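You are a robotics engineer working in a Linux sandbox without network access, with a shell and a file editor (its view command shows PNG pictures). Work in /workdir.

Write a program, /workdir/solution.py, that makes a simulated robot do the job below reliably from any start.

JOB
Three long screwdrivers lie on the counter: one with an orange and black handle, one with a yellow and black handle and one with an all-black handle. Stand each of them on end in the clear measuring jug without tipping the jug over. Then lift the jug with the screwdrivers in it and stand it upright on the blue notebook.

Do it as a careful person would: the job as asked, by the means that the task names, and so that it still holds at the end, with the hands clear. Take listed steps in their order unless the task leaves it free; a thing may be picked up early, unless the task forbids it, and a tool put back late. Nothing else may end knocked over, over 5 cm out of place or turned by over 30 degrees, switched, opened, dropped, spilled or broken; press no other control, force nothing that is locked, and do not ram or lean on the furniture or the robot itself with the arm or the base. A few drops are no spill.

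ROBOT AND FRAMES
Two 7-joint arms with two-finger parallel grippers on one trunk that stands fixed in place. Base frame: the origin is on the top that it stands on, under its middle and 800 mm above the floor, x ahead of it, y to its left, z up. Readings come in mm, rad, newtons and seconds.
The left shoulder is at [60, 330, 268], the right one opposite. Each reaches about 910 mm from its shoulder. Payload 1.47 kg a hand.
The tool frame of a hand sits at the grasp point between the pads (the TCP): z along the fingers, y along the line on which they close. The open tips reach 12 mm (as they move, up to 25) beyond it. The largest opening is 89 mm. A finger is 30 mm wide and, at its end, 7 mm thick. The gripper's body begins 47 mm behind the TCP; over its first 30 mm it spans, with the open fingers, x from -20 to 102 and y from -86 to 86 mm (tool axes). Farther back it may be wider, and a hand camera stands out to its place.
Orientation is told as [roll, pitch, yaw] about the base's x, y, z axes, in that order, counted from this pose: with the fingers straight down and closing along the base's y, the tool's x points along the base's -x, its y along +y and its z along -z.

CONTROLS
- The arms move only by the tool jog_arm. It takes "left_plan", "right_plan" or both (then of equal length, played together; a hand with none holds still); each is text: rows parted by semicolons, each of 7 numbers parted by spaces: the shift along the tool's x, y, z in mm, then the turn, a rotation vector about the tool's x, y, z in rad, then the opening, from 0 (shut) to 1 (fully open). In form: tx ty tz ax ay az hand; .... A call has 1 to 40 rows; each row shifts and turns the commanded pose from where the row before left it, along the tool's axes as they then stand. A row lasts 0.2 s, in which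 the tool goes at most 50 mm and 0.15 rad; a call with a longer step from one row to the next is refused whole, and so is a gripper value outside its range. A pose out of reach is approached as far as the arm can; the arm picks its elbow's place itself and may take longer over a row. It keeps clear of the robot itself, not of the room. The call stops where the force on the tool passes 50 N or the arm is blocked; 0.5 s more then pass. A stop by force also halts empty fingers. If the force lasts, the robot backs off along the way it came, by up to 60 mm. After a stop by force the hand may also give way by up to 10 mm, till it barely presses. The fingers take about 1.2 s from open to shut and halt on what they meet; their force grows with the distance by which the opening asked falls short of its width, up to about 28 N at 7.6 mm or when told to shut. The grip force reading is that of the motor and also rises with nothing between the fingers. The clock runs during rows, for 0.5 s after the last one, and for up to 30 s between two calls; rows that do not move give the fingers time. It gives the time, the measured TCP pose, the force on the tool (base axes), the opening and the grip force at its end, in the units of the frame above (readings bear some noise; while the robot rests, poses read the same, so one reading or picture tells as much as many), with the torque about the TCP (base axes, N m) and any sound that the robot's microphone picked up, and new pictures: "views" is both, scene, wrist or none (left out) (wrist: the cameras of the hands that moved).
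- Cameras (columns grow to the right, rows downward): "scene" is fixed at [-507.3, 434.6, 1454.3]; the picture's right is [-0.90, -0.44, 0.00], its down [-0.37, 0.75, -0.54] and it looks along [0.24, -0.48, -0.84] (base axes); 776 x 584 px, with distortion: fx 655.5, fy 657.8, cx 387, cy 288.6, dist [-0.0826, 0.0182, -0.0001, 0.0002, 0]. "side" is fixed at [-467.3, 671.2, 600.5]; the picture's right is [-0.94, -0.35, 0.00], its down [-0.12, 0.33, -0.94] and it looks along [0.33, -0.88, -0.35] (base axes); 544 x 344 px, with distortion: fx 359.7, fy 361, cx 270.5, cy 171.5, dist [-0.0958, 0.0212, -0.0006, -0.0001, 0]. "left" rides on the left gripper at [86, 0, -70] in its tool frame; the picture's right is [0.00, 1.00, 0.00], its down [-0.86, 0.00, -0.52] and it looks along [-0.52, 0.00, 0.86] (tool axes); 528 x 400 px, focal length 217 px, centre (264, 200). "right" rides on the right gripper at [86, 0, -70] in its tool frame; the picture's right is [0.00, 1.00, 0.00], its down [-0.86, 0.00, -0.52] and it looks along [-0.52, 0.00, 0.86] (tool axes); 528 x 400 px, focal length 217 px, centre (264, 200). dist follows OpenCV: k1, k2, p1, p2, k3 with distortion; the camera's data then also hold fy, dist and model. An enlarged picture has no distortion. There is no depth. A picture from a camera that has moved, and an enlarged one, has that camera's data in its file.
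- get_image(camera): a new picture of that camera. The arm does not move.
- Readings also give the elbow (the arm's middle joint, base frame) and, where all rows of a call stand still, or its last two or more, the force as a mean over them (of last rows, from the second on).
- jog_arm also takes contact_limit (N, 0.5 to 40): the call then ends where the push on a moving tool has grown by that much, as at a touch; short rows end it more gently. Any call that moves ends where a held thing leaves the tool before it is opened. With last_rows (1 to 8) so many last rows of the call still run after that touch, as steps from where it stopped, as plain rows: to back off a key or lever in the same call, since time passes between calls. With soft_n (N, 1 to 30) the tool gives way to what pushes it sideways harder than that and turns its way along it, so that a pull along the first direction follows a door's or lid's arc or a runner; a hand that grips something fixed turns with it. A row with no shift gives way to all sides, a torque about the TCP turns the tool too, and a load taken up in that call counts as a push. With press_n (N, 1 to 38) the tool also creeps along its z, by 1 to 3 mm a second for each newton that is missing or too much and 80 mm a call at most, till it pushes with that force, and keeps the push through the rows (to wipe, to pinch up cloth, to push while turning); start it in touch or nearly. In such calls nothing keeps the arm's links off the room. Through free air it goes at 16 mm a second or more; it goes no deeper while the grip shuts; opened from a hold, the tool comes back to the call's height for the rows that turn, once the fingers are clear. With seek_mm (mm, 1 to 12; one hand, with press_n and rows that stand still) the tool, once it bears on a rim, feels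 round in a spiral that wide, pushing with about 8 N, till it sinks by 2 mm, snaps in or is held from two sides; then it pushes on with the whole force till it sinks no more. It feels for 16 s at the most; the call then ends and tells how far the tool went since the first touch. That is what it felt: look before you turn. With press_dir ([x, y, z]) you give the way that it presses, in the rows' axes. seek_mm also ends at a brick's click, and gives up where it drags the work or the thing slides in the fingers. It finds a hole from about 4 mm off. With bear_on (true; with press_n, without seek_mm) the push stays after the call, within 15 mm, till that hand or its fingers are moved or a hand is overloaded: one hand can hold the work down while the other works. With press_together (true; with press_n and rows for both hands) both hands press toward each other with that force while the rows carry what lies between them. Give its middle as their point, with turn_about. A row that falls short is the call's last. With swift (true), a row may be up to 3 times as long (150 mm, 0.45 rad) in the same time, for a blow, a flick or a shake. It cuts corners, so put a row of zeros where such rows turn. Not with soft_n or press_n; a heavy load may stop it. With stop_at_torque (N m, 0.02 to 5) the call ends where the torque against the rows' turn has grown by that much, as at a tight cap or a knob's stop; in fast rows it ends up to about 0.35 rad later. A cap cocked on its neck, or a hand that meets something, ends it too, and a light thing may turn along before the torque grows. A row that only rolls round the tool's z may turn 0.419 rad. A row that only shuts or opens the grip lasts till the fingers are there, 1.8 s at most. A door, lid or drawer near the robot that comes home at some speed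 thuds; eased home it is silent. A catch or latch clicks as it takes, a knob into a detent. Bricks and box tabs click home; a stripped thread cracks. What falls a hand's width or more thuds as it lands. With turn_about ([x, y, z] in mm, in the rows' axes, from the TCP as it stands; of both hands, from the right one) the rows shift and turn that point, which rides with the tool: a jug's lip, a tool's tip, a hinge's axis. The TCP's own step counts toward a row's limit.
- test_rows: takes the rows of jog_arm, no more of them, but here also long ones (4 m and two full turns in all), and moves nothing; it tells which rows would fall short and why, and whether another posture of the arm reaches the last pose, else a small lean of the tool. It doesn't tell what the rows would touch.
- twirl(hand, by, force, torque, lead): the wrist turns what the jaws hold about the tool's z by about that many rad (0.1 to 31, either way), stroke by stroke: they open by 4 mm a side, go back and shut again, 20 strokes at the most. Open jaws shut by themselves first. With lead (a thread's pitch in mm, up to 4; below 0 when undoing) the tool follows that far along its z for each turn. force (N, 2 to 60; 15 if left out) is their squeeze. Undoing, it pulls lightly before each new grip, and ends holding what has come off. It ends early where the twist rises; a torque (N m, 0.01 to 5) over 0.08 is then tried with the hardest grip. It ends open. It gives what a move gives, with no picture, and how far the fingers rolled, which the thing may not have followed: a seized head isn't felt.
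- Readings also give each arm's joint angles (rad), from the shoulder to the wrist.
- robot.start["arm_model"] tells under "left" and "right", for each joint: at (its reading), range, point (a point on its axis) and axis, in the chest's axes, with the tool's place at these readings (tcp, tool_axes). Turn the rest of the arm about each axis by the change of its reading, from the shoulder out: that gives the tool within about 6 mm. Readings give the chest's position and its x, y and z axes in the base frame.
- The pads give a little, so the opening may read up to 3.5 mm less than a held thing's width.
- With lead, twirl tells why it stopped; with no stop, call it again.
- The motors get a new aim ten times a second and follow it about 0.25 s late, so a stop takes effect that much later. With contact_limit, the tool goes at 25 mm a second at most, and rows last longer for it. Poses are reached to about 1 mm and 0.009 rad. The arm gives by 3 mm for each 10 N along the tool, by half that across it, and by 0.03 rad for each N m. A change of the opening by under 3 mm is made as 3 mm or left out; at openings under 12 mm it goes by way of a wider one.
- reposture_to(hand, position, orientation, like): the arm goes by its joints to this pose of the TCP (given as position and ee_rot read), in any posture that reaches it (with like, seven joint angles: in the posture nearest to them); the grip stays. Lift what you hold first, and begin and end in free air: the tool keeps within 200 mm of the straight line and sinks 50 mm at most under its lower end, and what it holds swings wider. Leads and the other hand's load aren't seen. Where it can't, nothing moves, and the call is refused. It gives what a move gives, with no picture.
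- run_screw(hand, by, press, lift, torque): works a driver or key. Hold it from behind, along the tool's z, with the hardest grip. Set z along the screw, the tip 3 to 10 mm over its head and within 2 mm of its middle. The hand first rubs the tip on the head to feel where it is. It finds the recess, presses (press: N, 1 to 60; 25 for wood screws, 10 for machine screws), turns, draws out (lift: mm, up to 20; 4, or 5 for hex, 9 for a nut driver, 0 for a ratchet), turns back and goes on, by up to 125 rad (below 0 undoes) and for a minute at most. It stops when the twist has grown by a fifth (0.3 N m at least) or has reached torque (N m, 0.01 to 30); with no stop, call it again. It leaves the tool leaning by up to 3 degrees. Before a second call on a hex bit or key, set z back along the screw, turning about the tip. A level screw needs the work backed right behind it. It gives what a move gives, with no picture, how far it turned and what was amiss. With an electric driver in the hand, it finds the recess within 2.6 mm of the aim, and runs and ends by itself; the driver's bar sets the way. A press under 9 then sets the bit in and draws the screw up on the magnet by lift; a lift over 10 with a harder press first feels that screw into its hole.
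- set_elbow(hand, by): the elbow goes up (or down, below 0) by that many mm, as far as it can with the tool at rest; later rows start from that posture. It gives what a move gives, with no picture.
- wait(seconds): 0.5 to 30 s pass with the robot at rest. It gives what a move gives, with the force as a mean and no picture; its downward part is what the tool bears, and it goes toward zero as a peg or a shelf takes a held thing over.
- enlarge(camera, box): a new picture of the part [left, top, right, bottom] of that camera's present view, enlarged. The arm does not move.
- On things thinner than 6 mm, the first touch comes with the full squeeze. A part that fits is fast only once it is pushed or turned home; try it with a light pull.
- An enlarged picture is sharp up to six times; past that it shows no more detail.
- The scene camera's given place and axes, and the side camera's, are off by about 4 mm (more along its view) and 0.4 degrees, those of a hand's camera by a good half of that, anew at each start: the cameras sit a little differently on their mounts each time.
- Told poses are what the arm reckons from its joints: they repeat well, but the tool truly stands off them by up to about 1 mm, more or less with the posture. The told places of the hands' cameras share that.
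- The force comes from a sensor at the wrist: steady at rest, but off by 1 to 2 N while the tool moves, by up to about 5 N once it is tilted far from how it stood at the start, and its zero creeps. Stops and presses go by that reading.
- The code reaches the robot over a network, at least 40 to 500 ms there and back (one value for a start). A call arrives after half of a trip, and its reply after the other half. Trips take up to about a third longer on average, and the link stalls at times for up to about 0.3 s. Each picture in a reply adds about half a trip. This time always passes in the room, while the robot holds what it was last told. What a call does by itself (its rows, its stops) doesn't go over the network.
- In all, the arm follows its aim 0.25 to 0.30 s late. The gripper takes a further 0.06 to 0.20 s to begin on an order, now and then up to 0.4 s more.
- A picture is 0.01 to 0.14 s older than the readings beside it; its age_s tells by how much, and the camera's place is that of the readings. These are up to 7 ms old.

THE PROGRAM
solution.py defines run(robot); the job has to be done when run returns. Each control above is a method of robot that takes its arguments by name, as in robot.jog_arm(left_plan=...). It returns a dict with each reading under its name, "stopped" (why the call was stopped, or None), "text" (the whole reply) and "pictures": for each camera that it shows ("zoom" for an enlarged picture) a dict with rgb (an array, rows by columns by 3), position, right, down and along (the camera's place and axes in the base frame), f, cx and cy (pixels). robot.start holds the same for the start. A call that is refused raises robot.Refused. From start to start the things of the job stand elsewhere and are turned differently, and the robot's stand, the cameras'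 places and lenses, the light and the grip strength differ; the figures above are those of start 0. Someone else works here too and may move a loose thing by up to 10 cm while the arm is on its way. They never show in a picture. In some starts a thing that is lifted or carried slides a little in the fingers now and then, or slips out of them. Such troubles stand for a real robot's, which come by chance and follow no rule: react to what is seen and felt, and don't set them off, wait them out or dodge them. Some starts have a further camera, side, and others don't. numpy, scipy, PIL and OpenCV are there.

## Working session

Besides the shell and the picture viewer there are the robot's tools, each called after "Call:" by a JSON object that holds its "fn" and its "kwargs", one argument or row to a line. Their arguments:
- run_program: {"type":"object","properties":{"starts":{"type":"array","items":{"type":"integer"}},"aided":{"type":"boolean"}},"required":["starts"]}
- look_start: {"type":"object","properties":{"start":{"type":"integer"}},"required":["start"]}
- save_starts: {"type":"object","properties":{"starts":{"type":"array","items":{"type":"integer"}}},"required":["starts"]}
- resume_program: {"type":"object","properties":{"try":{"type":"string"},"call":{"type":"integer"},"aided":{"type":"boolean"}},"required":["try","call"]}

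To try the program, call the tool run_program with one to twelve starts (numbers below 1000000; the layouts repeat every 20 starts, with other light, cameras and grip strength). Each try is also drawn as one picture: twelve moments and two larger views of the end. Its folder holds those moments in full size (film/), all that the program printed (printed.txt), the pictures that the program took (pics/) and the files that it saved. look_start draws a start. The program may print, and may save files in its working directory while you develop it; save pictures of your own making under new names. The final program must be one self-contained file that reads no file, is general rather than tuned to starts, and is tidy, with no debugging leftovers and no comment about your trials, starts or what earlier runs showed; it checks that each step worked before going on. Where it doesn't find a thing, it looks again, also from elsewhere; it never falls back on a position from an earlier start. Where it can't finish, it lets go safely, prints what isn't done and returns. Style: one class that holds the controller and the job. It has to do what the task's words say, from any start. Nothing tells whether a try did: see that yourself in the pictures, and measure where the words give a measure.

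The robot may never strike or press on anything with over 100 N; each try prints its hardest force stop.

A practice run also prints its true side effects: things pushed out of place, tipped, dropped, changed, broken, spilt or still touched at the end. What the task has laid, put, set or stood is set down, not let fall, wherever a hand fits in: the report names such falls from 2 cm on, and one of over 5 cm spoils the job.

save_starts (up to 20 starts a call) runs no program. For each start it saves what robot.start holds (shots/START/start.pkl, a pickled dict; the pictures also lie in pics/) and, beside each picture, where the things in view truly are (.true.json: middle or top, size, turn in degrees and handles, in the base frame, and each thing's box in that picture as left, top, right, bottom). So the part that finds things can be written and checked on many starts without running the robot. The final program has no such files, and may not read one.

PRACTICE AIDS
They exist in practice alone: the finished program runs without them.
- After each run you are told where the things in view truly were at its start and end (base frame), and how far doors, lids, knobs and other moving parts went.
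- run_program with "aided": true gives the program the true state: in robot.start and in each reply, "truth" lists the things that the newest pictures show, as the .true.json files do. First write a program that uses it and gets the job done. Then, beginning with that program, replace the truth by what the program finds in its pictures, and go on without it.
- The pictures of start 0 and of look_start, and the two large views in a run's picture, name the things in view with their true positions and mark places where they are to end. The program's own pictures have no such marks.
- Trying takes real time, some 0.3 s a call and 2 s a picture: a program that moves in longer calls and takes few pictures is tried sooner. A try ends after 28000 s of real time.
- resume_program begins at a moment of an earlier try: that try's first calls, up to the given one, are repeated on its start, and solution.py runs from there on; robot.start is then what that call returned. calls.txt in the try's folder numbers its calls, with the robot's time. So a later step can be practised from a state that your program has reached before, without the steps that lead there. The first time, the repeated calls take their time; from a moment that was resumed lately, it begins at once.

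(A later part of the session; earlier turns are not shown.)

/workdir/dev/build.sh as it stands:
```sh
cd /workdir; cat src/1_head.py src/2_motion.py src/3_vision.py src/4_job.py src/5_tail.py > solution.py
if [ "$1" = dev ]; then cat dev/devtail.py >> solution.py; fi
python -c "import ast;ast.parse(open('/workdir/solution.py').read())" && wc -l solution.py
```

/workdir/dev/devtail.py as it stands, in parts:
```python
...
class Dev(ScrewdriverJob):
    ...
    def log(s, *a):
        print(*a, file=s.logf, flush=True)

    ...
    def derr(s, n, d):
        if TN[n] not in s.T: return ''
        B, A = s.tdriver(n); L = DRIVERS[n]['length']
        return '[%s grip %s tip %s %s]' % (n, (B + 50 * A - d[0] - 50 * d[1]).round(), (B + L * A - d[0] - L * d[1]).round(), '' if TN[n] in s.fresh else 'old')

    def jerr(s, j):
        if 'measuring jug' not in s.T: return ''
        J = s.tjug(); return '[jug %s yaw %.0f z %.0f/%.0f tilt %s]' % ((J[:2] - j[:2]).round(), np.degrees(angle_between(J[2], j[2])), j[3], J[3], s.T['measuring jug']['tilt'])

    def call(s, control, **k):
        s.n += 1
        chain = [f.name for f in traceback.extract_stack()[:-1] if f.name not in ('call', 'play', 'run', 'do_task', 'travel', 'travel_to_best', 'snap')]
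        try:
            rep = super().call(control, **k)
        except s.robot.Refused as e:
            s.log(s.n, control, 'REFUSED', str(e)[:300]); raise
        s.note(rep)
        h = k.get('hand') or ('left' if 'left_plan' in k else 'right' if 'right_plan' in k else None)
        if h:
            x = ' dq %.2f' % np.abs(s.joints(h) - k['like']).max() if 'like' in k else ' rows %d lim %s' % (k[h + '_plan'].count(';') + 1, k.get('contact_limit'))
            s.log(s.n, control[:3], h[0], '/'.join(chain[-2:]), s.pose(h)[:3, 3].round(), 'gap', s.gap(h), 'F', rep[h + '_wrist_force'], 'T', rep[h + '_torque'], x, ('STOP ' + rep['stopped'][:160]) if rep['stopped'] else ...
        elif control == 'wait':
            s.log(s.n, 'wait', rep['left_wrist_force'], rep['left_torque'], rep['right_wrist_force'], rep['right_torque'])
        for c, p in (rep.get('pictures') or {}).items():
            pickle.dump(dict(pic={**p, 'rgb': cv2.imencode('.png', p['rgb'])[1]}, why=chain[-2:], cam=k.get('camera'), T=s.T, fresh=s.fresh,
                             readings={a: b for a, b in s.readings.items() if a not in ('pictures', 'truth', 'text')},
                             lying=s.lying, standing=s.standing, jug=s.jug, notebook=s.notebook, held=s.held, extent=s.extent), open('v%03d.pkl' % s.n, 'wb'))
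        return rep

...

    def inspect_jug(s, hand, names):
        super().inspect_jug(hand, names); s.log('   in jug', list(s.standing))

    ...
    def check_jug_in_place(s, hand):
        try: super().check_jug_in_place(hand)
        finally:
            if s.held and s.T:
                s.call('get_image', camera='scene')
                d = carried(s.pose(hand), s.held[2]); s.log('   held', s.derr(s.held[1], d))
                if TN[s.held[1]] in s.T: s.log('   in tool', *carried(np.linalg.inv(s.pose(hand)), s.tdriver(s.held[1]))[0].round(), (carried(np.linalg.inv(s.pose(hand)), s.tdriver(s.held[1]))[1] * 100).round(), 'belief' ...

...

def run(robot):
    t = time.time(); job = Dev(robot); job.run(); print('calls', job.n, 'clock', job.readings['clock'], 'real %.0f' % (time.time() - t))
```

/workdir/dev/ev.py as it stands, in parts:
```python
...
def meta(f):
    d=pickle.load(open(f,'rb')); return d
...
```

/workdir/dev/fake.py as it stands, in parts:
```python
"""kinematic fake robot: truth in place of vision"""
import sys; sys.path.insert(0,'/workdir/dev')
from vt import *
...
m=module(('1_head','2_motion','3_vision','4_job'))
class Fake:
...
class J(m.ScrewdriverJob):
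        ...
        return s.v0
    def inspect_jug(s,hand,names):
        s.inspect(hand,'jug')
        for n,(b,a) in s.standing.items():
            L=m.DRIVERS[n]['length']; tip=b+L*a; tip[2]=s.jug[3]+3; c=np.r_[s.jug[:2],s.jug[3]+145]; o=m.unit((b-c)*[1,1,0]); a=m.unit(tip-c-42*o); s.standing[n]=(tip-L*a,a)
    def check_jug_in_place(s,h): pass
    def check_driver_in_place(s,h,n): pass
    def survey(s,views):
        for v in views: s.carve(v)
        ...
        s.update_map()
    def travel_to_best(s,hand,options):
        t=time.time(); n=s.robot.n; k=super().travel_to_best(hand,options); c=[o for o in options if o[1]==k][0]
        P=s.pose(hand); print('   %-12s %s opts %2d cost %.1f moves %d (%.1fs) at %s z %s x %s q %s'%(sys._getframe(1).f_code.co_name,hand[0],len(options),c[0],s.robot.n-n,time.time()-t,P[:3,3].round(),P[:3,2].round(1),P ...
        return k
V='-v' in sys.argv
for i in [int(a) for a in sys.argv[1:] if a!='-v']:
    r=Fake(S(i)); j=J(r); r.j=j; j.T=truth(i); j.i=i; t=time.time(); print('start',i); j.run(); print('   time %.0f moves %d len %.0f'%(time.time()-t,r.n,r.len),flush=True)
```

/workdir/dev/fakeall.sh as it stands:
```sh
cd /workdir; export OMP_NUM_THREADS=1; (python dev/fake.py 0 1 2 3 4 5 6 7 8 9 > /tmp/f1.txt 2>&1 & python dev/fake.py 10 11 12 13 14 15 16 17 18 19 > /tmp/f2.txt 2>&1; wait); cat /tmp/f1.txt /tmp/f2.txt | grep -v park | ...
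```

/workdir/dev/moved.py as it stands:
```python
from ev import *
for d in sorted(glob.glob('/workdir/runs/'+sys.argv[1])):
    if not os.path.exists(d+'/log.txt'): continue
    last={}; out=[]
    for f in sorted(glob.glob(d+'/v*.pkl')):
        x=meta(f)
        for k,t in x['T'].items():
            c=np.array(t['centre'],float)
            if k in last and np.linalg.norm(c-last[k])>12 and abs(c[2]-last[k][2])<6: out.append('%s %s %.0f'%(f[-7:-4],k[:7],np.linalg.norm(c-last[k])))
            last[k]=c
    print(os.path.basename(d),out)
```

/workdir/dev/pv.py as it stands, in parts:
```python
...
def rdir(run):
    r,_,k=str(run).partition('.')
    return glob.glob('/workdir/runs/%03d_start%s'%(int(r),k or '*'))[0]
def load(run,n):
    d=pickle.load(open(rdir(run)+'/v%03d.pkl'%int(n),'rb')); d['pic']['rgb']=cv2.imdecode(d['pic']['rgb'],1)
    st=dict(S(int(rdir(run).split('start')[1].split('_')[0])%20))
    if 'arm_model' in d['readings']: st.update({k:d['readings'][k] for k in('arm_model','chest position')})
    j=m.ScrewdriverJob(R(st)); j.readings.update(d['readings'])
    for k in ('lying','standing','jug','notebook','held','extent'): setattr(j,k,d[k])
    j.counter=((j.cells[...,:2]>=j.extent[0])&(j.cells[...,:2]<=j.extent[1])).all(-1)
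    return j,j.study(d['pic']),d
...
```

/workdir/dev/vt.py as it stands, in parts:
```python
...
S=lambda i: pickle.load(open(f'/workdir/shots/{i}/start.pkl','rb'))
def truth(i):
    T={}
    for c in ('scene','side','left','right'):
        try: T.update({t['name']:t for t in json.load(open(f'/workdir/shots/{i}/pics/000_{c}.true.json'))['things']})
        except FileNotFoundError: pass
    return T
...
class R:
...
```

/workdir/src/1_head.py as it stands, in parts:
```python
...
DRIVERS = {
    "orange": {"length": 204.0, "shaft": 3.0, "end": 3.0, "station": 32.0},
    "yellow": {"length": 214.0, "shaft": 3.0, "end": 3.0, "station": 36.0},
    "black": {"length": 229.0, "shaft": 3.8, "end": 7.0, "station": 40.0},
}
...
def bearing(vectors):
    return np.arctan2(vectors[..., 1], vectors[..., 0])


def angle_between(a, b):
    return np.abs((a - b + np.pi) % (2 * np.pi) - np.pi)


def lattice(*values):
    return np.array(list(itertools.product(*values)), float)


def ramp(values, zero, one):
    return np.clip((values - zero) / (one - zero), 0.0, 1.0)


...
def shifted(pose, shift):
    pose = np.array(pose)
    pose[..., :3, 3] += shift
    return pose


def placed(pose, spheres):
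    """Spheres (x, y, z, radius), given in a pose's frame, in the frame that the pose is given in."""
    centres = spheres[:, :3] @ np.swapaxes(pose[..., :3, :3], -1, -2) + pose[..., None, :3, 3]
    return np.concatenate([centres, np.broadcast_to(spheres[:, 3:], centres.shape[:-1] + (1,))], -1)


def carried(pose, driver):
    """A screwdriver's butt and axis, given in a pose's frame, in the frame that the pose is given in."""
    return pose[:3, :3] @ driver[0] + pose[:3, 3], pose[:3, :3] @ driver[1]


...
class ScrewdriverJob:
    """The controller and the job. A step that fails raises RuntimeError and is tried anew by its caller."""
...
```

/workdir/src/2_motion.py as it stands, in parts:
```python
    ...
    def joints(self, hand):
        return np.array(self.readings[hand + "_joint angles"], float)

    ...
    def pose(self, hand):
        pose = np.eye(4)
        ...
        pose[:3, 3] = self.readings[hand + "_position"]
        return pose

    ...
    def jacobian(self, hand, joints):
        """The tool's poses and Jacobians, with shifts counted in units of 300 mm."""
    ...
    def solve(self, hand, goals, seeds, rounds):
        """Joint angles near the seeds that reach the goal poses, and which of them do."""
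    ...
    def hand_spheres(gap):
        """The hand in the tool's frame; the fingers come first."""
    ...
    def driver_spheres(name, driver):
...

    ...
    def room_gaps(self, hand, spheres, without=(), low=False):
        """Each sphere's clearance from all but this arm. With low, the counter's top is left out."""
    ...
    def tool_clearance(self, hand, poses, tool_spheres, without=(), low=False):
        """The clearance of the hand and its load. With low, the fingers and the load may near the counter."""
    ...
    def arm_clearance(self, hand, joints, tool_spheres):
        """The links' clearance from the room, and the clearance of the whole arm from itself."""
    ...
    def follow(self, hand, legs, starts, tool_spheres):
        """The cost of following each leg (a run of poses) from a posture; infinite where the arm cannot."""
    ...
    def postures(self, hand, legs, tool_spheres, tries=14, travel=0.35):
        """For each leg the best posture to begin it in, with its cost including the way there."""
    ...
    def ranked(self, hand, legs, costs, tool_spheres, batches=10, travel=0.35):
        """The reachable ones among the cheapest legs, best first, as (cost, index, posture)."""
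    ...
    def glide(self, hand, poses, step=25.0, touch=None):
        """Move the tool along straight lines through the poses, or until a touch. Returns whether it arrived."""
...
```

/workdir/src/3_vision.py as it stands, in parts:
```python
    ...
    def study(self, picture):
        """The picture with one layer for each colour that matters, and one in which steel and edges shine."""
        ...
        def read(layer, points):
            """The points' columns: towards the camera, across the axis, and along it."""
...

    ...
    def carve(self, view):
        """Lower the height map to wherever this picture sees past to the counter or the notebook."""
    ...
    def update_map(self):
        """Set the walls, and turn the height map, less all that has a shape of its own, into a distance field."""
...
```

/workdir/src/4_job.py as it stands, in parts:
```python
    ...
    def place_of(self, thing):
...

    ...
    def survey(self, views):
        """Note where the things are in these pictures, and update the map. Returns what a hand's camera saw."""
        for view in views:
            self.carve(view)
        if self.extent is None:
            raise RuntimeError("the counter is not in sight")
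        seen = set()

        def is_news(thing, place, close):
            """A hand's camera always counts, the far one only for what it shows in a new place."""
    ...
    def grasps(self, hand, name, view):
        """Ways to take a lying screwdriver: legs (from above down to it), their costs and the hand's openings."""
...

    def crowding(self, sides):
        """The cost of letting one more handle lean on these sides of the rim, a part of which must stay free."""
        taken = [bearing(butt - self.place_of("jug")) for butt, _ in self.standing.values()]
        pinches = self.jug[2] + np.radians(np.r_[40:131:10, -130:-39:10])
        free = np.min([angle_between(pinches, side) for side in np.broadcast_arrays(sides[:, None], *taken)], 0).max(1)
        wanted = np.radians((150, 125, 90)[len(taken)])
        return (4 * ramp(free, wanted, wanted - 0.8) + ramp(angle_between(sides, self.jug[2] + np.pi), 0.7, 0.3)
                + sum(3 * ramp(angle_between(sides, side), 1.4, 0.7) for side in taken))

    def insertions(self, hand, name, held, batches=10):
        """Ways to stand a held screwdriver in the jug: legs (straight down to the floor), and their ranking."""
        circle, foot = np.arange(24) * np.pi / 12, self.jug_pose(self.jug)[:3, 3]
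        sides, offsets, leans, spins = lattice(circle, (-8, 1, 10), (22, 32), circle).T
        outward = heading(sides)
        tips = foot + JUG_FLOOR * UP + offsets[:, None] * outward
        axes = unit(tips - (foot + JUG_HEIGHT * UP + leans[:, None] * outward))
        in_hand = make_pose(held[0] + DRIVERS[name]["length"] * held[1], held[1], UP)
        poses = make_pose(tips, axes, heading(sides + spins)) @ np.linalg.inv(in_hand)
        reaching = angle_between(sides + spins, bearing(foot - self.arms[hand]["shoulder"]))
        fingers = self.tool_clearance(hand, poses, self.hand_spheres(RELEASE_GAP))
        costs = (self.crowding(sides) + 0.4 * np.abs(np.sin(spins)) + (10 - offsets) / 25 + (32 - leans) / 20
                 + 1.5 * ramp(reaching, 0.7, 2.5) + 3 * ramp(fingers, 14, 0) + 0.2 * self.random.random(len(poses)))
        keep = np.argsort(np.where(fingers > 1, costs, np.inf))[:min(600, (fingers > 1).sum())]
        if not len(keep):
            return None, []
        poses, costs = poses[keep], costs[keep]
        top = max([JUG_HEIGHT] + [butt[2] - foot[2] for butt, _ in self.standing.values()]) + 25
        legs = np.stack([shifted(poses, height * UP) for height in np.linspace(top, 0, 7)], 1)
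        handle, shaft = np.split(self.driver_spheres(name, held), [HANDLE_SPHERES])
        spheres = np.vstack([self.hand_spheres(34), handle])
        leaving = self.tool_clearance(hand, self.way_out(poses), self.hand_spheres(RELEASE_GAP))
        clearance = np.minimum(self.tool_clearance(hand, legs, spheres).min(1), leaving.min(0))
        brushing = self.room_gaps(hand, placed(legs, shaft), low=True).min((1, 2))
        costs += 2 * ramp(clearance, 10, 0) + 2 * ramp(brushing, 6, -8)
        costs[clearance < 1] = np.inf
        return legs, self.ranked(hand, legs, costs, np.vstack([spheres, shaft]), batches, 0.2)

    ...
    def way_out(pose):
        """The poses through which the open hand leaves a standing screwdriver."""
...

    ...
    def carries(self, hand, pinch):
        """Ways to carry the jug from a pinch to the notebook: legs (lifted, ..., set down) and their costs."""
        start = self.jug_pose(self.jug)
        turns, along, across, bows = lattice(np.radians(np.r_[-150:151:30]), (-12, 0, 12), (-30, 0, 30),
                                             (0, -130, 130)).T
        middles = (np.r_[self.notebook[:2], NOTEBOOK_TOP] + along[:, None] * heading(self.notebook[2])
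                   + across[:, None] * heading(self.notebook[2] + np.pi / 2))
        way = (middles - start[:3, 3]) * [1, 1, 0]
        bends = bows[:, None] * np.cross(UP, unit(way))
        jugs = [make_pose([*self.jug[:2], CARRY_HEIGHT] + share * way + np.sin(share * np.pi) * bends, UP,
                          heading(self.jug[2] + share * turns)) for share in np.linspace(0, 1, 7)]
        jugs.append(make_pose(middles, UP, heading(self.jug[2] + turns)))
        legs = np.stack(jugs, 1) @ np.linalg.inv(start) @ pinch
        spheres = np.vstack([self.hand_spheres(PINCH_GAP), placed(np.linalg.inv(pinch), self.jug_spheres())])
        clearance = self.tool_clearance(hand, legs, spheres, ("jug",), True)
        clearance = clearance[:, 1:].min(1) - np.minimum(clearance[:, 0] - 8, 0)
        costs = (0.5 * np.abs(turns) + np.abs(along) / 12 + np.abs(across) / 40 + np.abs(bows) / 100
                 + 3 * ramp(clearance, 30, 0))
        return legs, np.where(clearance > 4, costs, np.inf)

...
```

```bash
cd /workdir; python - <<'E'
def sub(path, pairs):
    s=open(path).read()
    for a,b in pairs:
        assert s.count(a)==1,(path,a,s.count(a))
        s=s.replace(a,b)
    open(path,'w').write(s)
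sub('dev/fake.py',[
("def inspect_jug(s,hand,names):","def inspect_jug(s,hand):"),
("c-42*o","c-44*o"),
("""    def check_jug_in_place(s,h): pass
    def check_driver_in_place(s,h,n): pass
""","""    def check_jug_in_place(s,h=None): pass
    def fine_aim(s,h,n): return np.zeros(3)
    def has_slid(s): return False
    def notebook_has_moved(s,h): return False
    def lower(s,h,depth,touch):
        s.glide(h,[m.shifted(s.pose(h),-(depth-(18 if depth==53 else 4))*m.UP)]); return True
"""),
])
s=open('dev/devtail.py').read()
a=s.index("    def inspect_jug(s, hand, names)"); b=s.index("def run(robot):")
s=s[:a]+'''    def inspect_jug(s, hand):
        super().inspect_jug(hand); s.log('   in jug', list(s.standing))

    def find_lying(s, view, name):
        r = super().find_lying(view, name); who = sys._getframe(1).f_code.co_name
        if who != 'survey': s.log('   lying', s.n, who, '%.2f' % r[0], s.derr(name, r[1]), 'change', (r[1][0] - s.lying[name][0]).round() if name in s.lying else '')
        return r

    def find_held(s, view):
        r = super().find_held(view); _, n, (b, a) = s.held; c = r[1][0] - b + DRIVERS[n]['length'] * (r[1][1] - a)
        s.log('   held', s.n, '%.2f' % r[0], 'flip %+d' % np.sign(a[0]), 'slant %.0f' % np.degrees(np.arccos(a[2])), 'tip change %.0f along %.0f' % (np.linalg.norm(c), c @ a)); return r

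    def find_notebook(s, view):
        r = super().find_notebook(view)
        if sys._getframe(1).f_code.co_name != 'survey': s.log('   notebook', s.n, '%.2f' % r[0], (r[1][:2] - s.notebook[:2]).round())
        return r

    def spot_jug(s, view, near, radius, step):
        r = super().spot_jug(view, near, radius, step)
        if radius < 200: s.log('   jug', s.n, sys._getframe(1).f_code.co_name, '%.2f' % r[0], (r[1][:2] - s.jug[:2]).round(), s.jerr(r[1]))
        return r

    def travel_to_best(s, hand, options):
        s.log('   plan', sys._getframe(1).f_code.co_name, len(options), [round(float(o[0]), 1) for o in options[:3]])
        return super().travel_to_best(hand, options)

    def attempt(s, step, *a):
        s.log('TASK', step.__name__, a[0] if a and isinstance(a[0], str) else '', s.n)
        def logged(*a):
            try: step(*a)
            except Exception as e:
                s.log('SETBACK', repr(e)); raise
        return super().attempt(logged, *a)


'''+s[b:]
s=s.replace("('call', 'play', 'run', 'do_task', 'travel', 'travel_to_best', 'snap')","('call', 'play', 'run', 'attempt', 'logged', 'travel', 'travel_to_best', 'snap', '<module>')")
s=s.replace("s.log(s.n, control, 'REFUSED', str(e)[:300]); raise","s.log(s.n, control, 'REFUSED', str(e)[:100], s.joints(k['hand']).round(2).tolist() if 'like' in k else '', np.round(k.get('like', 0), 2).tolist()); raise")
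s=s.replace("('STOP ' + rep['stopped'][:160]) if rep['stopped'] else '', rep.get('sound') or '')","('STOP ' + rep['stopped'][:110].replace('the force on the tool changed by as much as was asked; the commanded pose', 'TOUCH')) if rep['stopped'] else '', *[(a, rep[a]) for a in rep if 'sound' in a or 'leant' in a or 'heard' in a or 'microphone' in a])")
open('dev/devtail.py','w').write(s)
E
sed -i 's/dev\/fake.py 0 1/dev\/fake.py 0 1/' dev/fakeall.sh; time bash dev/fakeall.sh
```

```text
start 0| P r 40 0.8 m3| S r 39 0.5 m3| P r 40 1.3 m1| S r 19 4.0 m2| P r 40 0.9 m3| S r 27 2.4 m2| J r 10 5.7 m1|Done.| time 7 moves 29 len 44|
start 1| P r 40 0.4 m1| S r 40 0.9 m3| P r 5 2.6 m1| S r 20 4.9 m11| P r 24 0.7 m1| S r 15 3.0 m2| J r 4 1.5 m3|Done.| time 8 moves 36 len 48|
start 2| P l 22 4.0 m3| S l 32 2.4 m5| P l 40 1.0 m2| S l 40 1.3 m2| P l 40 0.8 m2| S l 32 2.2 m3| J l 40 0.3 m2|Done.| time 9 moves 36 len 44|
start 3| P l 40 1.7 m3| S l 39 1.0 m2| P l 8 3.3 m3| S l 37 1.9 m2| P l 4 3.3 m3| S l 40 1.0 m2| J l 29 0.2 m1|Done.| time 9 moves 34 len 54|
start 4| P l 40 0.5 m3| S l 39 0.4 m2| P l 40 1.9 m3| S l 39 5.3 m3| P l 6 2.0 m3| S l 35 2.4 m4| J l 40 0.3 m2|Done.| time 7 moves 36 len 43|
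start 5| P r 40 0.5 m2| S r 40 0.4 m2| P r 40 1.0 m3| S r 15 0.9 m2| P r 40 1.6 m2| S r 14 5.3 m2| J r 4 1.7 m2|Done.| time 5 moves 31 len 41|
start 6| P l 40 0.6 m3| S l 40 0.4 m2| P r 28 2.2 m3| S r 25 1.8 m3| P l 40 1.6 m1| S l 29 4.5 m2| J l 37 0.2 m1|Done.| time 8 moves 44 len 52|
start 7| P l 40 0.7 m3| S l 40 0.7 m2| P l 8 6.3 m2| lay_down l 31 1.3 m2|Setback: the yellow screwdriver has to be taken anew.| P l 40 1.5 m3| S l 36 0.8 m2| P l 31 0.3 m1| S l 39 1.2 m2| J l 40 0.4 m2|Done.| time 9 moves 35 len 46|
start 8| P l 40 0.7 m2| S l 40 0.3 m3| P l 16 2.0 m2| S l 33 1.9 m2| P l 40 1.7 m4| S l 35 4.2 m4| J l 37 2.2 m2|Done.| time 8 moves 31 len 43|
start 9| P l 38 1.3 m1| S l 33 0.5 m3| P l 38 1.3 m1| S l 31 0.8 m2| P l 40 0.9 m1| S l 23 4.5 m2| J l 24 2.4 m1|Done.| time 6 moves 27 len 37|
start 10| P l 40 0.9 m2| S l 40 0.6 m3| P l 19 1.6 m2| S l 30 1.7 m3| P l 30 3.2 m3| S l 40 2.0 m2| J l 40 0.5 m2|Done.| time 8 moves 32 len 38|
start 11| P l 34 1.6 m3| S l 31 1.1 m2| P l 37 1.2 m1| S l 35 0.6 m1| P l 39 0.7 m2| S l 39 2.1 m3| J l 39 0.1 m2|Done.| time 7 moves 29 len 39|
start 12| P l 35 0.6 m1| S l 34 0.7 m2| P l 34 1.0 m1| S l 29 2.4 m3| P l 40 1.2 m2| S l 6 5.1 m5| J l 20 2.1 m2|Done.| time 9 moves 32 len 46|
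start 13| P l 20 2.8 m1| S l 34 3.3 m2| P l 34 2.6 m2| S l 40 1.1 m2| P l 40 0.4 m1| S l 26 3.4 m2| J l 39 0.6 m1|Done.| time 6 moves 28 len 36|
start 14| P l 38 0.5 m3| S l 39 0.5 m3| P l 40 1.0 m2| S l 39 0.5 m2| P l 40 0.5 m1| S l 8 6.4 m2| J l 38 0.1 m1|Done.| time 6 moves 29 len 38|
start 15| P l 40 0.6 m2| S l 37 0.5 m3| P l 38 0.7 m2| S l 23 1.4 m1| P l 40 0.6 m2| S l 28 2.4 m2| J l 36 0.2 m2|Done.| time 6 moves 27 len 39|
start 16| P l 35 1.1 m3| S l 40 0.4 m2| P l 40 0.3 m1| S l 26 1.4 m2| P r 12 3.3 m1| S r 2 12.5 m4| !! short| !! short| !! short| !! short| !! short| !! short| !! short| !! short| !! short| J l 35 3.6 m2|Done.| time 11 moves 50 len 64|
start 17| P l 13 2.7 m2| S l 37 3.1 m2| P l 27 2.1 m2| S l 39 1.0 m2| P l 24 0.6 m1| S l 17 2.8 m2| J l 39 0.4 m2|Done.| time 6 moves 27 len 37|
start 18| P l 39 1.1 m1| S l 37 0.4 m2| P r 40 1.5 m3| S r 31 3.3 m2| P l 40 0.2 m1| S l 39 2.0 m3| J l 40 0.4 m1|Done.| time 8 moves 41 len 59|
start 19| P l 40 0.9 m4| S l 40 0.3 m2| P l 40 0.5 m2| S l 40 1.8 m3| P l 40 0.3 m1| S l 40 1.4 m2| J l 40 0.2 m1|Done.| time 8 moves 29 len 39|
real	1m16.431s
user	2m25.780s
sys	0m5.049s
```

```bash
cd /workdir; python - <<'E'
s=open('dev/fake.py').read()
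s=s.replace("""    def travel_to_best(s,hand,options):
""","""    def insertions(s,*a):
        r=super().insertions(*a); s.ins=r[0]; return r
    def explain(s,hand,c):
        _,name,held=s.held; leg=s.ins[c[1]]; P=leg[-1]; b,a=m.carried(P,held); f=s.place_of('jug'); home=m.bearing(s.arms[hand]['shoulder']-f); rel=lambda x: round(np.degrees((x-home+np.pi)%(2*np.pi)-np.pi))
        handle,shaft=np.split(s.driver_spheres(name,held),[7]); sp=np.vstack([s.hand_spheres(34),handle])
        print('      %s slant %.0f%+d side %d from %d others %s jugh %d | crowd %.1f fing %.0f clr %.0f out %.0f brush %.0f arm %.1f dist %.0f'%(name[0],np.degrees(np.arccos(held[1][2])),np.sign(held[1][0]),rel(m.bearing(b-f)),rel(m.bearing(-P[:3,2])),[rel(m.bearing(x-f)) for x,_ in s.standing.values()],rel(s.jug[2]),s.crowding(np.array([m.bearing(b-f)]))[0],s.tool_clearance(hand,P,s.hand_spheres(60)),s.tool_clearance(hand,leg,sp).min(),s.tool_clearance(hand,s.way_out(P),s.hand_spheres(60)).min(),s.room_gaps(hand,m.placed(leg,shaft),low=True).min(),s.follow(hand,leg[None],c[2][None],sp)[0],np.linalg.norm((f-s.arms[hand]['shoulder'])[:2])))
    def travel_to_best(s,hand,options):
""").replace("""        return k
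V=""","""        if X and sys._getframe(1).f_code.co_name=='stand_in_jug': s.explain(hand,c)
        return k
X='-x' in sys.argv
V=""").replace("if a!='-v'","if a[0]!='-'")
open('dev/fake.py','w').write(s)
E
export OMP_NUM_THREADS=1; (python dev/fake.py -x 0 1 4 5 6 > /tmp/f1.txt 2>&1 & python dev/fake.py -x 8 9 12 14 16 > /tmp/f2.txt 2>&1; wait); cat /tmp/f1.txt /tmp/f2.txt | grep "^start\|slant"
```

```text
start 0
      y slant 72+1 side 41 from 41 others [] jugh -19 | crowd 0.0 fing 18 clr 10 out 20 brush 25 arm 0.0 dist 576
      o slant 90+1 side -34 from -49 others [41] jugh -19 | crowd 1.3 fing 9 clr 8 out 9 brush 5 arm 0.0 dist 576
      b slant 62+1 side -139 from -24 others [41, -34] jugh -19 | crowd 1.7 fing 15 clr 12 out 17 brush 6 arm 0.0 dist 576
start 1
      o slant 72+1 side -20 from -20 others [] jugh 114 | crowd 0.0 fing 16 clr 18 out 18 brush 32 arm 0.0 dist 520
      y slant 105+1 side 85 from 22 others [-20] jugh 114 | crowd 0.0 fing 6 clr 5 out 6 brush 9 arm 0.5 dist 520
      b slant 81+1 side -125 from -80 others [-20, 85] jugh 114 | crowd 1.7 fing 15 clr 12 out 15 brush 6 arm 0.0 dist 520
start 4
      y slant 62+1 side -146 from 34 others [] jugh 79 | crowd 0.0 fing 24 clr 10 out 25 brush 25 arm 0.0 dist 469
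      o slant 90+1 side 109 from -25 others [-146] jugh 79 | crowd 0.0 fing 2 clr 2 out 3 brush 9 arm 0.0 dist 469
      b slant 90+1 side -56 from -56 others [-146, 109] jugh 79 | crowd 0.9 fing 17 clr 12 out 18 brush 4 arm 0.0 dist 469
start 5
      b slant 72+1 side -19 from -34 others [] jugh 86 | crowd 0.0 fing 27 clr 12 out 29 brush 23 arm 0.0 dist 581
      y slant 72+1 side 86 from 42 others [-19] jugh 86 | crowd 0.0 fing 13 clr 10 out 13 brush 6 arm 0.0 dist 581
      o slant 81+1 side -139 from -80 others [-19, 86] jugh 86 | crowd 2.2 fing 8 clr 8 out 10 brush 8 arm 0.0 dist 581
start 6
      b slant 62+1 side 154 from -26 others [] jugh 124 | crowd 0.0 fing 30 clr 12 out 31 brush 23 arm 0.1 dist 555
      o slant 62+1 side -172 from -55 others [83] jugh 53 | crowd 0.0 fing 13 clr 19 out 14 brush 6 arm 0.0 dist 578
      y slant 105+1 side -11 from 52 others [154, -101] jugh 124 | crowd 0.9 fing 9 clr 5 out 10 brush 7 arm 0.5 dist 555
start 8
      b slant 62+1 side -148 from 32 others [] jugh 148 | crowd 0.0 fing 30 clr 12 out 31 brush 23 arm 0.0 dist 446
      y slant 90+1 side -73 from -42 others [-148] jugh 148 | crowd 0.4 fing 14 clr 10 out 16 brush 2 arm 0.0 dist 446
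      o slant 81+1 side 17 from 32 others [-148, -73] jugh 148 | crowd 0.0 fing 6 clr 8 out 8 brush 7 arm 0.4 dist 446
start 9
      b slant 81+1 side -35 from -35 others [] jugh 85 | crowd 0.0 fing 28 clr 12 out 30 brush 23 arm 0.0 dist 462
      y slant 81+1 side 70 from 40 others [-35] jugh 85 | crowd 0.0 fing 14 clr 10 out 16 brush 6 arm 0.0 dist 462
      o slant 72+1 side -140 from -96 others [-35, 70] jugh 85 | crowd 1.3 fing 9 clr 8 out 11 brush 6 arm 0.0 dist 462
start 12
      b slant 72+1 side -49 from -49 others [] jugh 15 | crowd 0.0 fing 29 clr 12 out 30 brush 23 arm 0.0 dist 426
      y slant 62+1 side 26 from 40 others [-49] jugh 15 | crowd 0.9 fing 15 clr 10 out 15 brush 2 arm 0.1 dist 426
      o slant 81+1 side -154 from -95 others [-49, 26] jugh 15 | crowd 1.1 fing 7 clr 7 out 8 brush 6 arm 0.0 dist 426
start 14
      b slant 62+1 side -40 from -40 others [] jugh 63 | crowd 0.0 fing 29 clr 12 out 31 brush 23 arm 0.0 dist 481
      y slant 72+1 side 65 from 36 others [-40] jugh 63 | crowd 0.0 fing 15 clr 10 out 17 brush 6 arm 0.0 dist 481
      o slant 72+1 side -145 from -87 others [-40, 65] jugh 63 | crowd 2.1 fing 7 clr 7 out 7 brush 6 arm 0.6 dist 481
start 16
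      b slant 52+1 side 50 from 37 others [] jugh 28 | crowd 0.0 fing 31 clr 12 out 33 brush 23 arm 0.0 dist 493
      y slant 62+1 side 155 from -74 others [50] jugh 28 | crowd 0.2 fing 15 clr 10 out 16 brush 6 arm 0.0 dist 493
      o slant 105+1 side -148 from -102 others [-28, 77] jugh -50 | crowd 2.8 fing 2 clr 2 out 3 brush 7 arm 2.3 dist 549
```

```bash
cd /workdir; python - <<'E'
s=open('src/4_job.py').read()
a=s.index("    def crowding("); b=s.index("    def insertions(")
s=s[:a]+'''    def crowding(self, hand, circle):
        """The cost of letting the next handle lean on each side of the rim, given the best sides for the later ones.

        The handles must keep apart and leave a part of the rim free, and the last should come nearest the arm.
        """
        foot = self.place_of("jug")
        taken = [[bearing(butt - foot)] for butt, _ in self.standing.values()]
        sides = lattice(*taken, *[circle] * (len(DRIVERS) - len(taken)))
        pinches = self.jug[2] + np.radians(np.r_[40:131:10, -130:-39:10])
        free = angle_between(sides[..., None], pinches).min(1).max(1)
        far = ramp(angle_between(sides, bearing(self.arms[hand]["shoulder"] - foot)), 0.6, 2.4)
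        costs = (4 * ramp(free, 1.55, 0.8) + 3 * ramp(angle_between(sides, np.roll(sides, 1, 1)), 1.5, 0.7).sum(1)
                 + 0.7 * ramp(angle_between(sides, self.jug[2] + np.pi), 0.7, 0.3).sum(1)
                 + far @ (np.array([0, 1.5, 3]) * (np.arange(len(DRIVERS)) > len(taken))))
        return costs.reshape(len(circle), -1).min(1)

'''+s[b:]
s=s.replace("""        costs = (self.crowding(sides) + 0.4 * np.abs(np.sin(spins)) + (10 - offsets) / 25 + (32 - leans) / 20
                 + 1.5 * ramp(reaching, 0.7, 2.5) + 3 * ramp(fingers, 14, 0) + 0.2 * self.random.random(len(poses)))
        keep = np.argsort(np.where(fingers > 1, costs, np.inf))[:min(600, (fingers > 1).sum())]
""","""        costs = (np.interp(sides, circle, self.crowding(hand, circle)) + 0.4 * np.abs(np.sin(spins))
                 + (10 - offsets) / 25 + (32 - leans) / 20 + 1.5 * ramp(reaching, 0.7, 2.5) + 3 * ramp(fingers, 14, 0))
        keep = np.argsort(np.where(fingers > 3, costs, np.inf))[:min(600, (fingers > 3).sum())]
""").replace("costs[clearance < 1] = np.inf","costs[clearance < 3] = np.inf")
open('src/4_job.py','w').write(s)
s=open('dev/fake.py').read()
s=s.replace("s.crowding(np.array([m.bearing(b-f)]))[0]","s.crowding(hand,np.arange(24)*np.pi/12)[round(m.bearing(b-f)*12/np.pi)%24]")
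open('dev/fake.py','w').write(s)
E
time bash dev/fakeall.sh
```

```text
start 0| P r 40 0.8 m3| S r 40 1.5 m3| P r 40 1.4 m3| S r 37 2.4 m3| P r 40 0.5 m1| S r 35 1.1 m2| J r 7 6.8 m2|Done.| time 9 moves 31 len 47|
start 1| P r 40 0.4 m1| S r 39 1.5 m3| P r 5 3.2 m2| S r 31 2.2 m2| P r 24 0.7 m1| S r 39 1.1 m2| J r 10 1.3 m1|Done.| time 8 moves 28 len 36|
start 2| P l 22 4.0 m3| S l 40 3.4 m6| P l 40 0.5 m1| S l 37 1.0 m2| P l 40 0.8 m1| S l 39 0.9 m2| J l 37 0.2 m2|Done.| time 9 moves 29 len 37|
start 3| P l 40 1.7 m3| S l 38 1.9 m2| P l 10 2.6 m3| S l 31 4.3 m5| P l 5 3.8 m4| S l 40 1.2 m2| J l 24 1.0 m1|Done.| time 8 moves 38 len 57|
start 4| P l 40 0.5 m3| S l 40 0.9 m2| P l 40 1.6 m3| S l 27 5.1 m2| P l 11 2.6 m2| S l 38 1.7 m5| J l 38 0.1 m2|Done.| time 6 moves 33 len 40|
start 5| P r 40 0.5 m2| S r 40 1.2 m2| P r 40 1.0 m2| S r 40 1.0 m1| P r 39 2.1 m2| S r 17 4.4 m3| J r 4 2.1 m1|Done.| time 8 moves 26 len 37|
start 6| P l 40 0.6 m3| S l 40 1.0 m2| P r 28 2.4 m2| S r 34 2.2 m2| P l 40 1.8 m3| S l 28 4.2 m3| J l 40 0.5 m2|Done.| time 9 moves 44 len 51|
start 7| P l 40 0.7 m3| S l 40 1.6 m2| P l 8 6.2 m3| lay_down l 33 1.3 m2|Setback: the yellow screwdriver has to be taken anew.| P l 40 1.3 m3| S l 39 1.7 m2| P l 31 1.0 m1| S l 38 1.3 m2| J l 34 0.8 m3|Done.| time 10 moves 41 len 48|
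start 8| P l 40 0.7 m2| S l 40 1.1 m2| P l 20 2.0 m2| S l 35 1.1 m2| P l 40 1.3 m3| S l 38 2.8 m2| J l 39 1.6 m1|Done.| time 7 moves 28 len 41|
start 9| P l 38 1.3 m1| S l 39 1.3 m2| P l 39 1.1 m2| S l 35 0.7 m2| P l 40 0.7 m1| S l 39 2.2 m3| J l 23 2.2 m2|Done.| time 8 moves 28 len 36|
start 10| P l 40 0.9 m2| S l 40 1.3 m4| P l 23 1.8 m1| S l 36 1.7 m2| P l 31 2.8 m1| S l 40 1.0 m3| J l 38 0.3 m2|Done.| time 7 moves 30 len 36|
start 11| P l 34 1.6 m3| S l 40 2.6 m5| P l 36 1.5 m2| S l 40 0.6 m1| P l 40 1.1 m3| S l 31 1.4 m1| J l 39 0.3 m1|Done.| time 8 moves 29 len 44|
start 12| P l 35 0.6 m1| S l 40 1.2 m2| P l 36 1.0 m1| S l 40 0.4 m1| P l 40 2.1 m3| S l 32 1.6 m6| J l 19 2.0 m3|Done.| time 8 moves 29 len 41|
start 13| P l 20 2.8 m1| S l 35 5.1 m2| P l 35 3.0 m3| S l 40 1.8 m3| P l 40 0.3 m1| S l 31 2.3 m2| J l 40 0.4 m2|Done.| time 8 moves 28 len 35|
start 14| P l 38 0.5 m3| S l 40 1.1 m3| P l 40 0.8 m3| S l 38 1.1 m2| P l 40 0.9 m1| S l 40 1.3 m1| J l 38 0.4 m2|Done.| time 8 moves 29 len 39|
start 15| P l 40 0.6 m2| S l 39 1.2 m3| P l 38 0.9 m2| S l 40 1.4 m3| P l 39 0.6 m1| S l 39 1.4 m3| J l 40 0.7 m1|Done.| time 9 moves 29 len 39|
start 16| P l 35 1.1 m3| S l 40 1.3 m2| P l 40 0.3 m1| S l 38 0.9 m2| P r 5 3.6 m1| lay_down r 33 0.6 m1|Setback: the orange screwdriver has to be taken anew.| P l 40 0.5 m1| S l 26 2.8 m4| J l 27 0.8 m1|Done.| time 13 moves 48 len 69|
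start 17| P l 13 2.7 m2| S l 39 5.0 m3| P l 28 1.9 m2| S l 40 1.9 m2| P l 24 0.8 m3| S l 35 1.3 m3| J l 40 0.6 m2|Done.| time 8 moves 33 len 40|
start 18| P l 39 1.1 m1| S l 40 1.3 m2| P r 40 1.5 m1| S r 39 2.6 m2| P l 40 0.3 m1| S l 40 1.4 m2| J l 23 1.6 m1|Done.| time 9 moves 39 len 47|
start 19| P l 40 0.9 m3| S l 40 1.1 m2| P l 40 0.5 m2| S l 40 1.4 m3| P l 40 0.7 m2| S l 39 1.3 m3| J l 39 0.4 m2|Done.| time 8 moves 33 len 44|
real	1m26.668s
user	2m41.561s
sys	0m5.900s
```

```bash
cd /workdir; python - <<'E'
s=open('dev/fake.py').read()
s=s.replace("""    def explain(s,hand,c):
""","""    def ranked(s,hand,legs,costs,*a,**k):
        s.last=legs,costs; return super().ranked(hand,legs,costs,*a,**k)
    def explain_j(s,hand,c):
        leg=s.last[0][c[1]]; q=c[2][None]; o=[]
        for P in leg:
            q,_=s.solve(hand,P[None],q,20); o.append('%.0f/%.2f/%.0f'%(np.linalg.norm(P[:3,3]-s.arms[hand]['shoulder']),np.linalg.svd(s.jacobian(hand,q)[1],compute_uv=False)[0,-1],s.arm_clearance(hand,q,s.hand_spheres(28))[0][0]))
        w,pc=s.pinches(hand); i=np.abs(w[:,1]-leg[1]).sum((1,2)).argmin()
        print('      slant J base %.1f pinch %.1f (best %.1f) nb dist %.0f z %s'%(s.last[1][c[1]],pc[i],pc.min(),np.linalg.norm(s.notebook[:2]-s.arms[hand]['shoulder'][:2]),leg[-2][:3,2].round(1)),*o[::2],q.round(1))
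    def explain(s,hand,c):
""").replace("""        return k
X=""","""        if X and sys._getframe(1).f_code.co_name=='move_jug': s.explain_j(hand,c)
        return k
X=""")
open('dev/fake.py','w').write(s)
E
export OMP_NUM_THREADS=1; (python dev/fake.py -x 0 1 4 > /tmp/f1.txt 2>&1 & python dev/fake.py -x 5 13 17 > /tmp/f2.txt 2>&1; wait); cat /tmp/f1.txt /tmp/f2.txt | grep "^start\|slant"
```

```text
start 0
      y slant 72+1 side 116 from 44 others [] jugh -19 | crowd 0.8 fing 15 clr 10 out 17 brush 25 arm 0.0 dist 576
      o slant 90+1 side -64 from -64 others [116] jugh -19 | crowd 0.4 fing 11 clr 10 out 13 brush 13 arm 0.0 dist 576
      b slant 72+1 side 26 from 26 others [116, -64] jugh -19 | crowd 0.3 fing 23 clr 12 out 23 brush 4 arm 0.0 dist 576
      slant J base 6.4 pinch 3.3 (best 0.2) nb dist 776 z [-0.2 -0.2 -1. ] 633/0.28/117 632/0.29/86 675/0.29/99 711/0.28/110 745/0.23/107 741/0.20/106 [[-2.5  0.8 -0.3  1.   0.3  1.1 -0.6]]
start 1
      o slant 72+1 side 145 from -20 others [] jugh 114 | crowd 0.6 fing 18 clr 19 out 20 brush 32 arm 0.0 dist 520
      y slant 105+1 side 55 from 39 others [145] jugh 114 | crowd 0.3 fing 14 clr 9 out 13 brush 7 arm 0.6 dist 520
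      b slant 81+1 side -35 from -35 others [145, 55] jugh 114 | crowd 0.3 fing 20 clr 11 out 21 brush 4 arm 0.0 dist 520
      slant J base 1.1 pinch 0.0 (best 0.0) nb dist 707 z [-0.1  0.  -1. ] 569/0.29/115 570/0.31/87 597/0.30/127 627/0.29/174 668/0.25/170 663/0.22/169 [[-2.3  0.7 -0.5  1.1  0.3  1.3 -1. ]]
start 4
      y slant 62+1 side -146 from 34 others [] jugh 79 | crowd 0.7 fing 24 clr 10 out 25 brush 25 arm 0.0 dist 469
      o slant 90+1 side -56 from -26 others [-146] jugh 79 | crowd 0.4 fing 3 clr 4 out 5 brush 7 arm 0.1 dist 469
      b slant 90+1 side 49 from 34 others [-146, -56] jugh 79 | crowd 0.8 fing 21 clr 12 out 22 brush 6 arm 0.0 dist 469
      slant J base 0.0 pinch 0.0 (best 0.0) nb dist 490 z [-0.1  0.  -1. ] 514/0.39/98 516/0.40/78 498/0.41/69 496/0.40/97 510/0.39/148 503/0.38/181 [[-0.3  0.1 -0.3  1.9 -0.   1.1  0.3]]
start 5
      b slant 72+1 side 131 from -17 others [] jugh 86 | crowd 0.8 fing 16 clr 12 out 17 brush 23 arm 0.0 dist 581
      y slant 62-1 side -49 from -49 others [131] jugh 86 | crowd 0.6 fing 19 clr 10 out 21 brush 10 arm 0.0 dist 581
      o slant 81+1 side 41 from 41 others [131, -49] jugh 86 | crowd 0.4 fing 6 clr 9 out 6 brush 4 arm 0.1 dist 581
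      slant J base 1.3 pinch 0.3 (best 0.3) nb dist 706 z [-0.1  0.  -1. ] 641/0.21/100 640/0.24/76 651/0.23/127 663/0.23/144 683/0.21/85 678/0.17/85 [[ 0.2 -0.9 -2.3  0.9 -0.7  1.5 -0.2]]
start 13
      y slant 105+1 side 79 from 16 others [] jugh 79 | crowd 1.7 fing 9 clr 5 out 10 brush 25 arm 0.6 dist 469
      o slant 52+1 side -101 from -46 others [79] jugh 79 | crowd 0.7 fing 19 clr 8 out 21 brush 13 arm 0.0 dist 469
      b slant 72+1 side -11 from -40 others [79, -101] jugh 79 | crowd 0.7 fing 11 clr 12 out 11 brush 4 arm 0.0 dist 469
      slant J base 0.0 pinch 0.0 (best 0.0) nb dist 554 z [-0.1  0.  -1. ] 534/0.29/80 534/0.30/84 550/0.31/86 575/0.30/88 609/0.28/89 604/0.26/90 [[ 0.1  0.7 -1.   1.3  0.6  1.4 -2.4]]
start 17
      y slant 105+1 side -71 from -40 others [] jugh 79 | crowd 1.4 fing 7 clr 7 out 9 brush 32 arm 0.5 dist 469
      o slant 62+1 side 109 from 38 others [-71] jugh 79 | crowd 0.3 fing 11 clr 8 out 13 brush 13 arm 0.0 dist 469
      b slant 72+1 side 19 from 34 others [-71, 109] jugh 79 | crowd 0.3 fing 16 clr 12 out 17 brush 4 arm 0.0 dist 469
      slant J base 0.3 pinch 0.0 (best 0.0) nb dist 595 z [-0.  -0.1 -1. ] 532/0.35/90 532/0.36/93 566/0.33/83 606/0.29/74 652/0.22/67 647/0.19/67 [[-0.3  0.8 -0.5  1.   0.4  1.5  1.9]]
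```

```bash
cd /workdir; python - <<'E'
s=open('src/4_job.py').read()
s=s.replace("""        costs = (0.5 * np.abs(turns) + np.abs(along) / 12 + np.abs(across) / 40 + np.abs(bows) / 100
                 + 3 * ramp(clearance, 30, 0))
""","""        stretch = np.linalg.norm(legs[..., :3, 3] - 270 * legs[..., :3, 2] - self.arms[hand]["shoulder"], axis=-1)
        costs = (0.5 * np.abs(turns) + np.abs(along) / 12 + np.abs(across) / 40 + np.abs(bows) / 100
                 + 3 * ramp(clearance, 30, 0) + 6 * ramp(stretch.max(1), 670, 790))
""").replace("np.r_[-150:151:30]), (-12, 0, 12)","np.r_[-180:181:30]), (-12, 0, 12)")
open('src/4_job.py','w').write(s)
E
export OMP_NUM_THREADS=1; (python dev/fake.py -x 0 1 > /tmp/f1.txt 2>&1 & python dev/fake.py -x 5 9 > /tmp/f2.txt 2>&1; wait); cat /tmp/f1.txt /tmp/f2.txt | grep "^start\|slant J\|move_jug" | cut -c1-200
cat > dev/replay.py <<'E'
"""rebuild the map from saved views of a run, up to call n"""
from ev import *
def replay(run,upto):
    j,v,d=load(run,upto); st=j.robot.start; j0=m.ScrewdriverJob(R(st))
    for c in('left','right','scene'): j.carve(j0.study(st['pictures'][c]))
    for f in sorted(glob.glob(rdir(run)+'/v*.pkl')):
        n=int(f[-7:-4]); x=meta(f)
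        if n<=upto and x['why'][-1] in('look_at','inspect'): j.carve(load(run,n)[1])
    j.update_map(); return j,v,d
E
grep -n "TASK\|SETB\|plan pick\|REFUSED" runs/006_start7/log.txt | cut -c1-110 | sed -n 1,30p
```

```text
start 0
   move_jug     r opts  8 cost 7.3 moves 3 (0.0s) at [-524. -564.  207.] z [-0.2  0.2 -1. ] x [-0.7  0.6  0.3] q [-2.   0.7 -0.9  1.4  0.3  1.1  1. ]
      slant J base 6.9 pinch 3.3 (best 0.2) nb dist 776 z [-0.2 -0.2 -1. ] 633/0.27/117 632/0.29/86 675/0.29/99 711/0.28/110 745/0.23/107 741/0.20/106 [[-2.5  0.8 -0.3  1.   0.4  1.1 -0.6]]
start 1
   move_jug     r opts 23 cost 1.3 moves 1 (0.0s) at [-498. -424.  205.] z [ 0.   0.1 -1. ] x [-0.8  0.6  0. ] q [-2.3  0.5 -0.8  1.6  0.3  1.3  0.7]
      slant J base 1.1 pinch 0.0 (best 0.0) nb dist 707 z [-0.1  0.  -1. ] 569/0.30/115 570/0.31/87 597/0.31/127 627/0.29/173 668/0.25/170 663/0.23/170 [[-2.4  0.7 -0.3  1.2  0.2  1.3 -1. ]]
start 5
   move_jug     r opts 27 cost 1.9 moves 1 (0.0s) at [-574. -402.  207.] z [-0.1  0.3 -1. ] x [-0.5  0.8  0.3] q [-0.2 -0.6 -2.6  1.3 -0.6  1.3  1.5]
      slant J base 1.7 pinch 0.9 (best 0.3) nb dist 706 z [-0.3 -0.1 -1. ] 641/0.27/116 640/0.29/86 658/0.30/125 681/0.30/140 710/0.29/89 706/0.26/89 [[ 0.  -0.8 -2.2  1.3 -0.8  1.1  0.4]]
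start 9
   move_jug     l opts 22 cost 2.2 moves 2 (0.0s) at [568. 330. 205.] z [-0.1  0.  -1. ] x [0.6 0.8 0. ] q [-0.2  0.2  0.2  1.9 -0.1  1.1  0.9]
      slant J base 2.0 pinch 0.1 (best 0.1) nb dist 646 z [ 0.1  0.  -1. ] 512/0.38/108 513/0.39/87 528/0.39/66 548/0.38/58 597/0.35/95 591/0.33/95 [[-0.6  0.4  0.3  1.6 -0.1  1.1 -1.5]]
2:TASK orange 0
15:   plan pick_up 40 [1.1, 1.2, 1.2]
23:SETBACK RuntimeError('the orange screwdriver has moved')
24:TASK orange 17
36:   plan pick_up 40 [0.9, 1.1, 1.1]
63:TASK yellow 49
68:   plan pick_up 2 [5.4, 7.5]
72:57 reposture_to REFUSED it found no way there; nothing moved
74:59 reposture_to REFUSED it found no way there; nothing moved
75:SETBACK NoWay('the left arm finds no way')
76:TASK yellow 59
81:   plan pick_up 1 [6.2]
84:66 reposture_to REFUSED it found no way there; nothing moved
85:SETBACK NoWay('the left arm finds no way')
86:TASK black 66
99:   plan pick_up 37 [0.4, 0.7, 0.8]
107:SETBACK RuntimeError('the black screwdriver has moved')
108:TASK black 84
114:   plan pick_up 37 [0.4, 0.7, 0.7]
123:SETBACK RuntimeError('the black screwdriver has moved')
124:TASK yellow 97
130:   plan pick_up 1 [6.1]
133:105 reposture_to REFUSED it found no way there; nothing moved
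134:SETBACK NoWay('the left arm finds no way')
135:TASK yellow 105
139:   plan pick_up 1 [4.8]
140:109 reposture_to REFUSED it found no way there; nothing moved
141:SETBACK NoWay('the left arm finds no way')
142:TASK black 109
149:   plan pick_up 37 [0.6, 0.6, 0.8]
```

```bash
cd /workdir
export OMP_NUM_THREADS=1; cat > /tmp/j0.py <<'E'
import sys; sys.argv=['x']; sys.path.insert(0,'/workdir/dev')
from fake import *
class K(J):
    def move_jug(s,hand):
        w,pc=s.pinches(hand); f=s.place_of('jug'); home=m.bearing(s.arms[hand]['shoulder']-f)
        print('jug',s.jug,'nb',s.notebook,'walls',s.walls)
        for i in np.argsort(pc)[:40:4]:
            legs,c=s.carries(hand,w[i,1]); b=np.argsort(c)[:20]
            L=np.concatenate([np.repeat(w[i][None],20,0),legs[b]],1); q,e=s.postures(hand,L,s.hand_spheres(28))
            print('%.1f side %.0f tilt %.2f'%(pc[i],np.degrees((m.bearing(w[i,1,:3,3]-f)-home+np.pi)%(2*np.pi)-np.pi),w[i,1,2,2]),'carry',c[b[[0,9,19]]].round(1),'feasible',np.isfinite(e).sum(),'pinch alone',s.postures(hand,w[i][None],s.hand_spheres(28))[1].round(1))
        raise SystemExit
    def travel_to_best(s,h,o): return m.ScrewdriverJob.travel_to_best(s,h,o)
r=Fake(S(0)); j=K(r); r.j=j; j.T=truth(0); j.i=0; j.run()
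E
python /tmp/j0.py
cd dev; python - <<'E'
from replay import *
fs=[int(f[-7:-4]) for f in sorted(glob.glob(rdir('6.7')+'/v*.pkl')) if meta(f)['why'][-1]=='look_at']; n=[k for k in fs if 49<k<58][0]
j,v,d=replay('6.7',n); print(n,j.lying['yellow'],j.arms['left']['shoulder'])
for hand in m.HANDS:
    legs,c,g=j.grasps(hand,'yellow',v); o=j.ranked(hand,legs,c,j.hand_spheres(62),20,.2)
    print(hand,np.isfinite(c).sum(),c.min().round(1),len(o),[round(float(x[0]),1) for x in o[:5]])
E
```

```text
jug [-485. -516.    0.    0.] nb [-660.   -620.      3.11] walls [(array([-1.,  0.,  0.]), np.float64(725.0)), (array([ 0., -1.,  0.]), np.float64(875.0))]
0.2 side -139 tilt -1.00 carry [6.8 9.4 inf] feasible 2 pinch alone [0.5]
0.7 side -149 tilt -1.00 carry [7.3 9.4 inf] feasible 0 pinch alone [0.2]
1.0 side -130 tilt -0.95 carry [ 9.  10.7  inf] feasible 0 pinch alone [2.9]
2.1 side -159 tilt -1.00 carry [7.9 inf inf] feasible 5 pinch alone [0.5]
2.8 side -119 tilt -1.00 carry [ 5.9  8.2 11. ] feasible 0 pinch alone [0.2]
3.3 side -148 tilt -0.95 carry [3.7 5.7 9. ] feasible 5 pinch alone [0.3]
4.0 side -141 tilt -0.85 carry [9.2 inf inf] feasible 0 pinch alone [inf]
4.4 side -169 tilt -1.00 carry [ 8.8 10.3  inf] feasible 0 pinch alone [0.6]
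5.5 side -160 tilt -0.95 carry [9.2 inf inf] feasible 0 pinch alone [1.3]
7.4 side -177 tilt -0.85 carry [ 3.5  6.  10.9] feasible 13 pinch alone [0.5]
52 (array([ 58.32, 246.61,  15.5 ]), array([ 0.98, -0.17,  0.  ])) [ 59.9 330.2 268.1]
left 450 0.7 8 [6.9, 6.9, 8.1, 8.3, 8.4]
right 8 6.5 0 []
```

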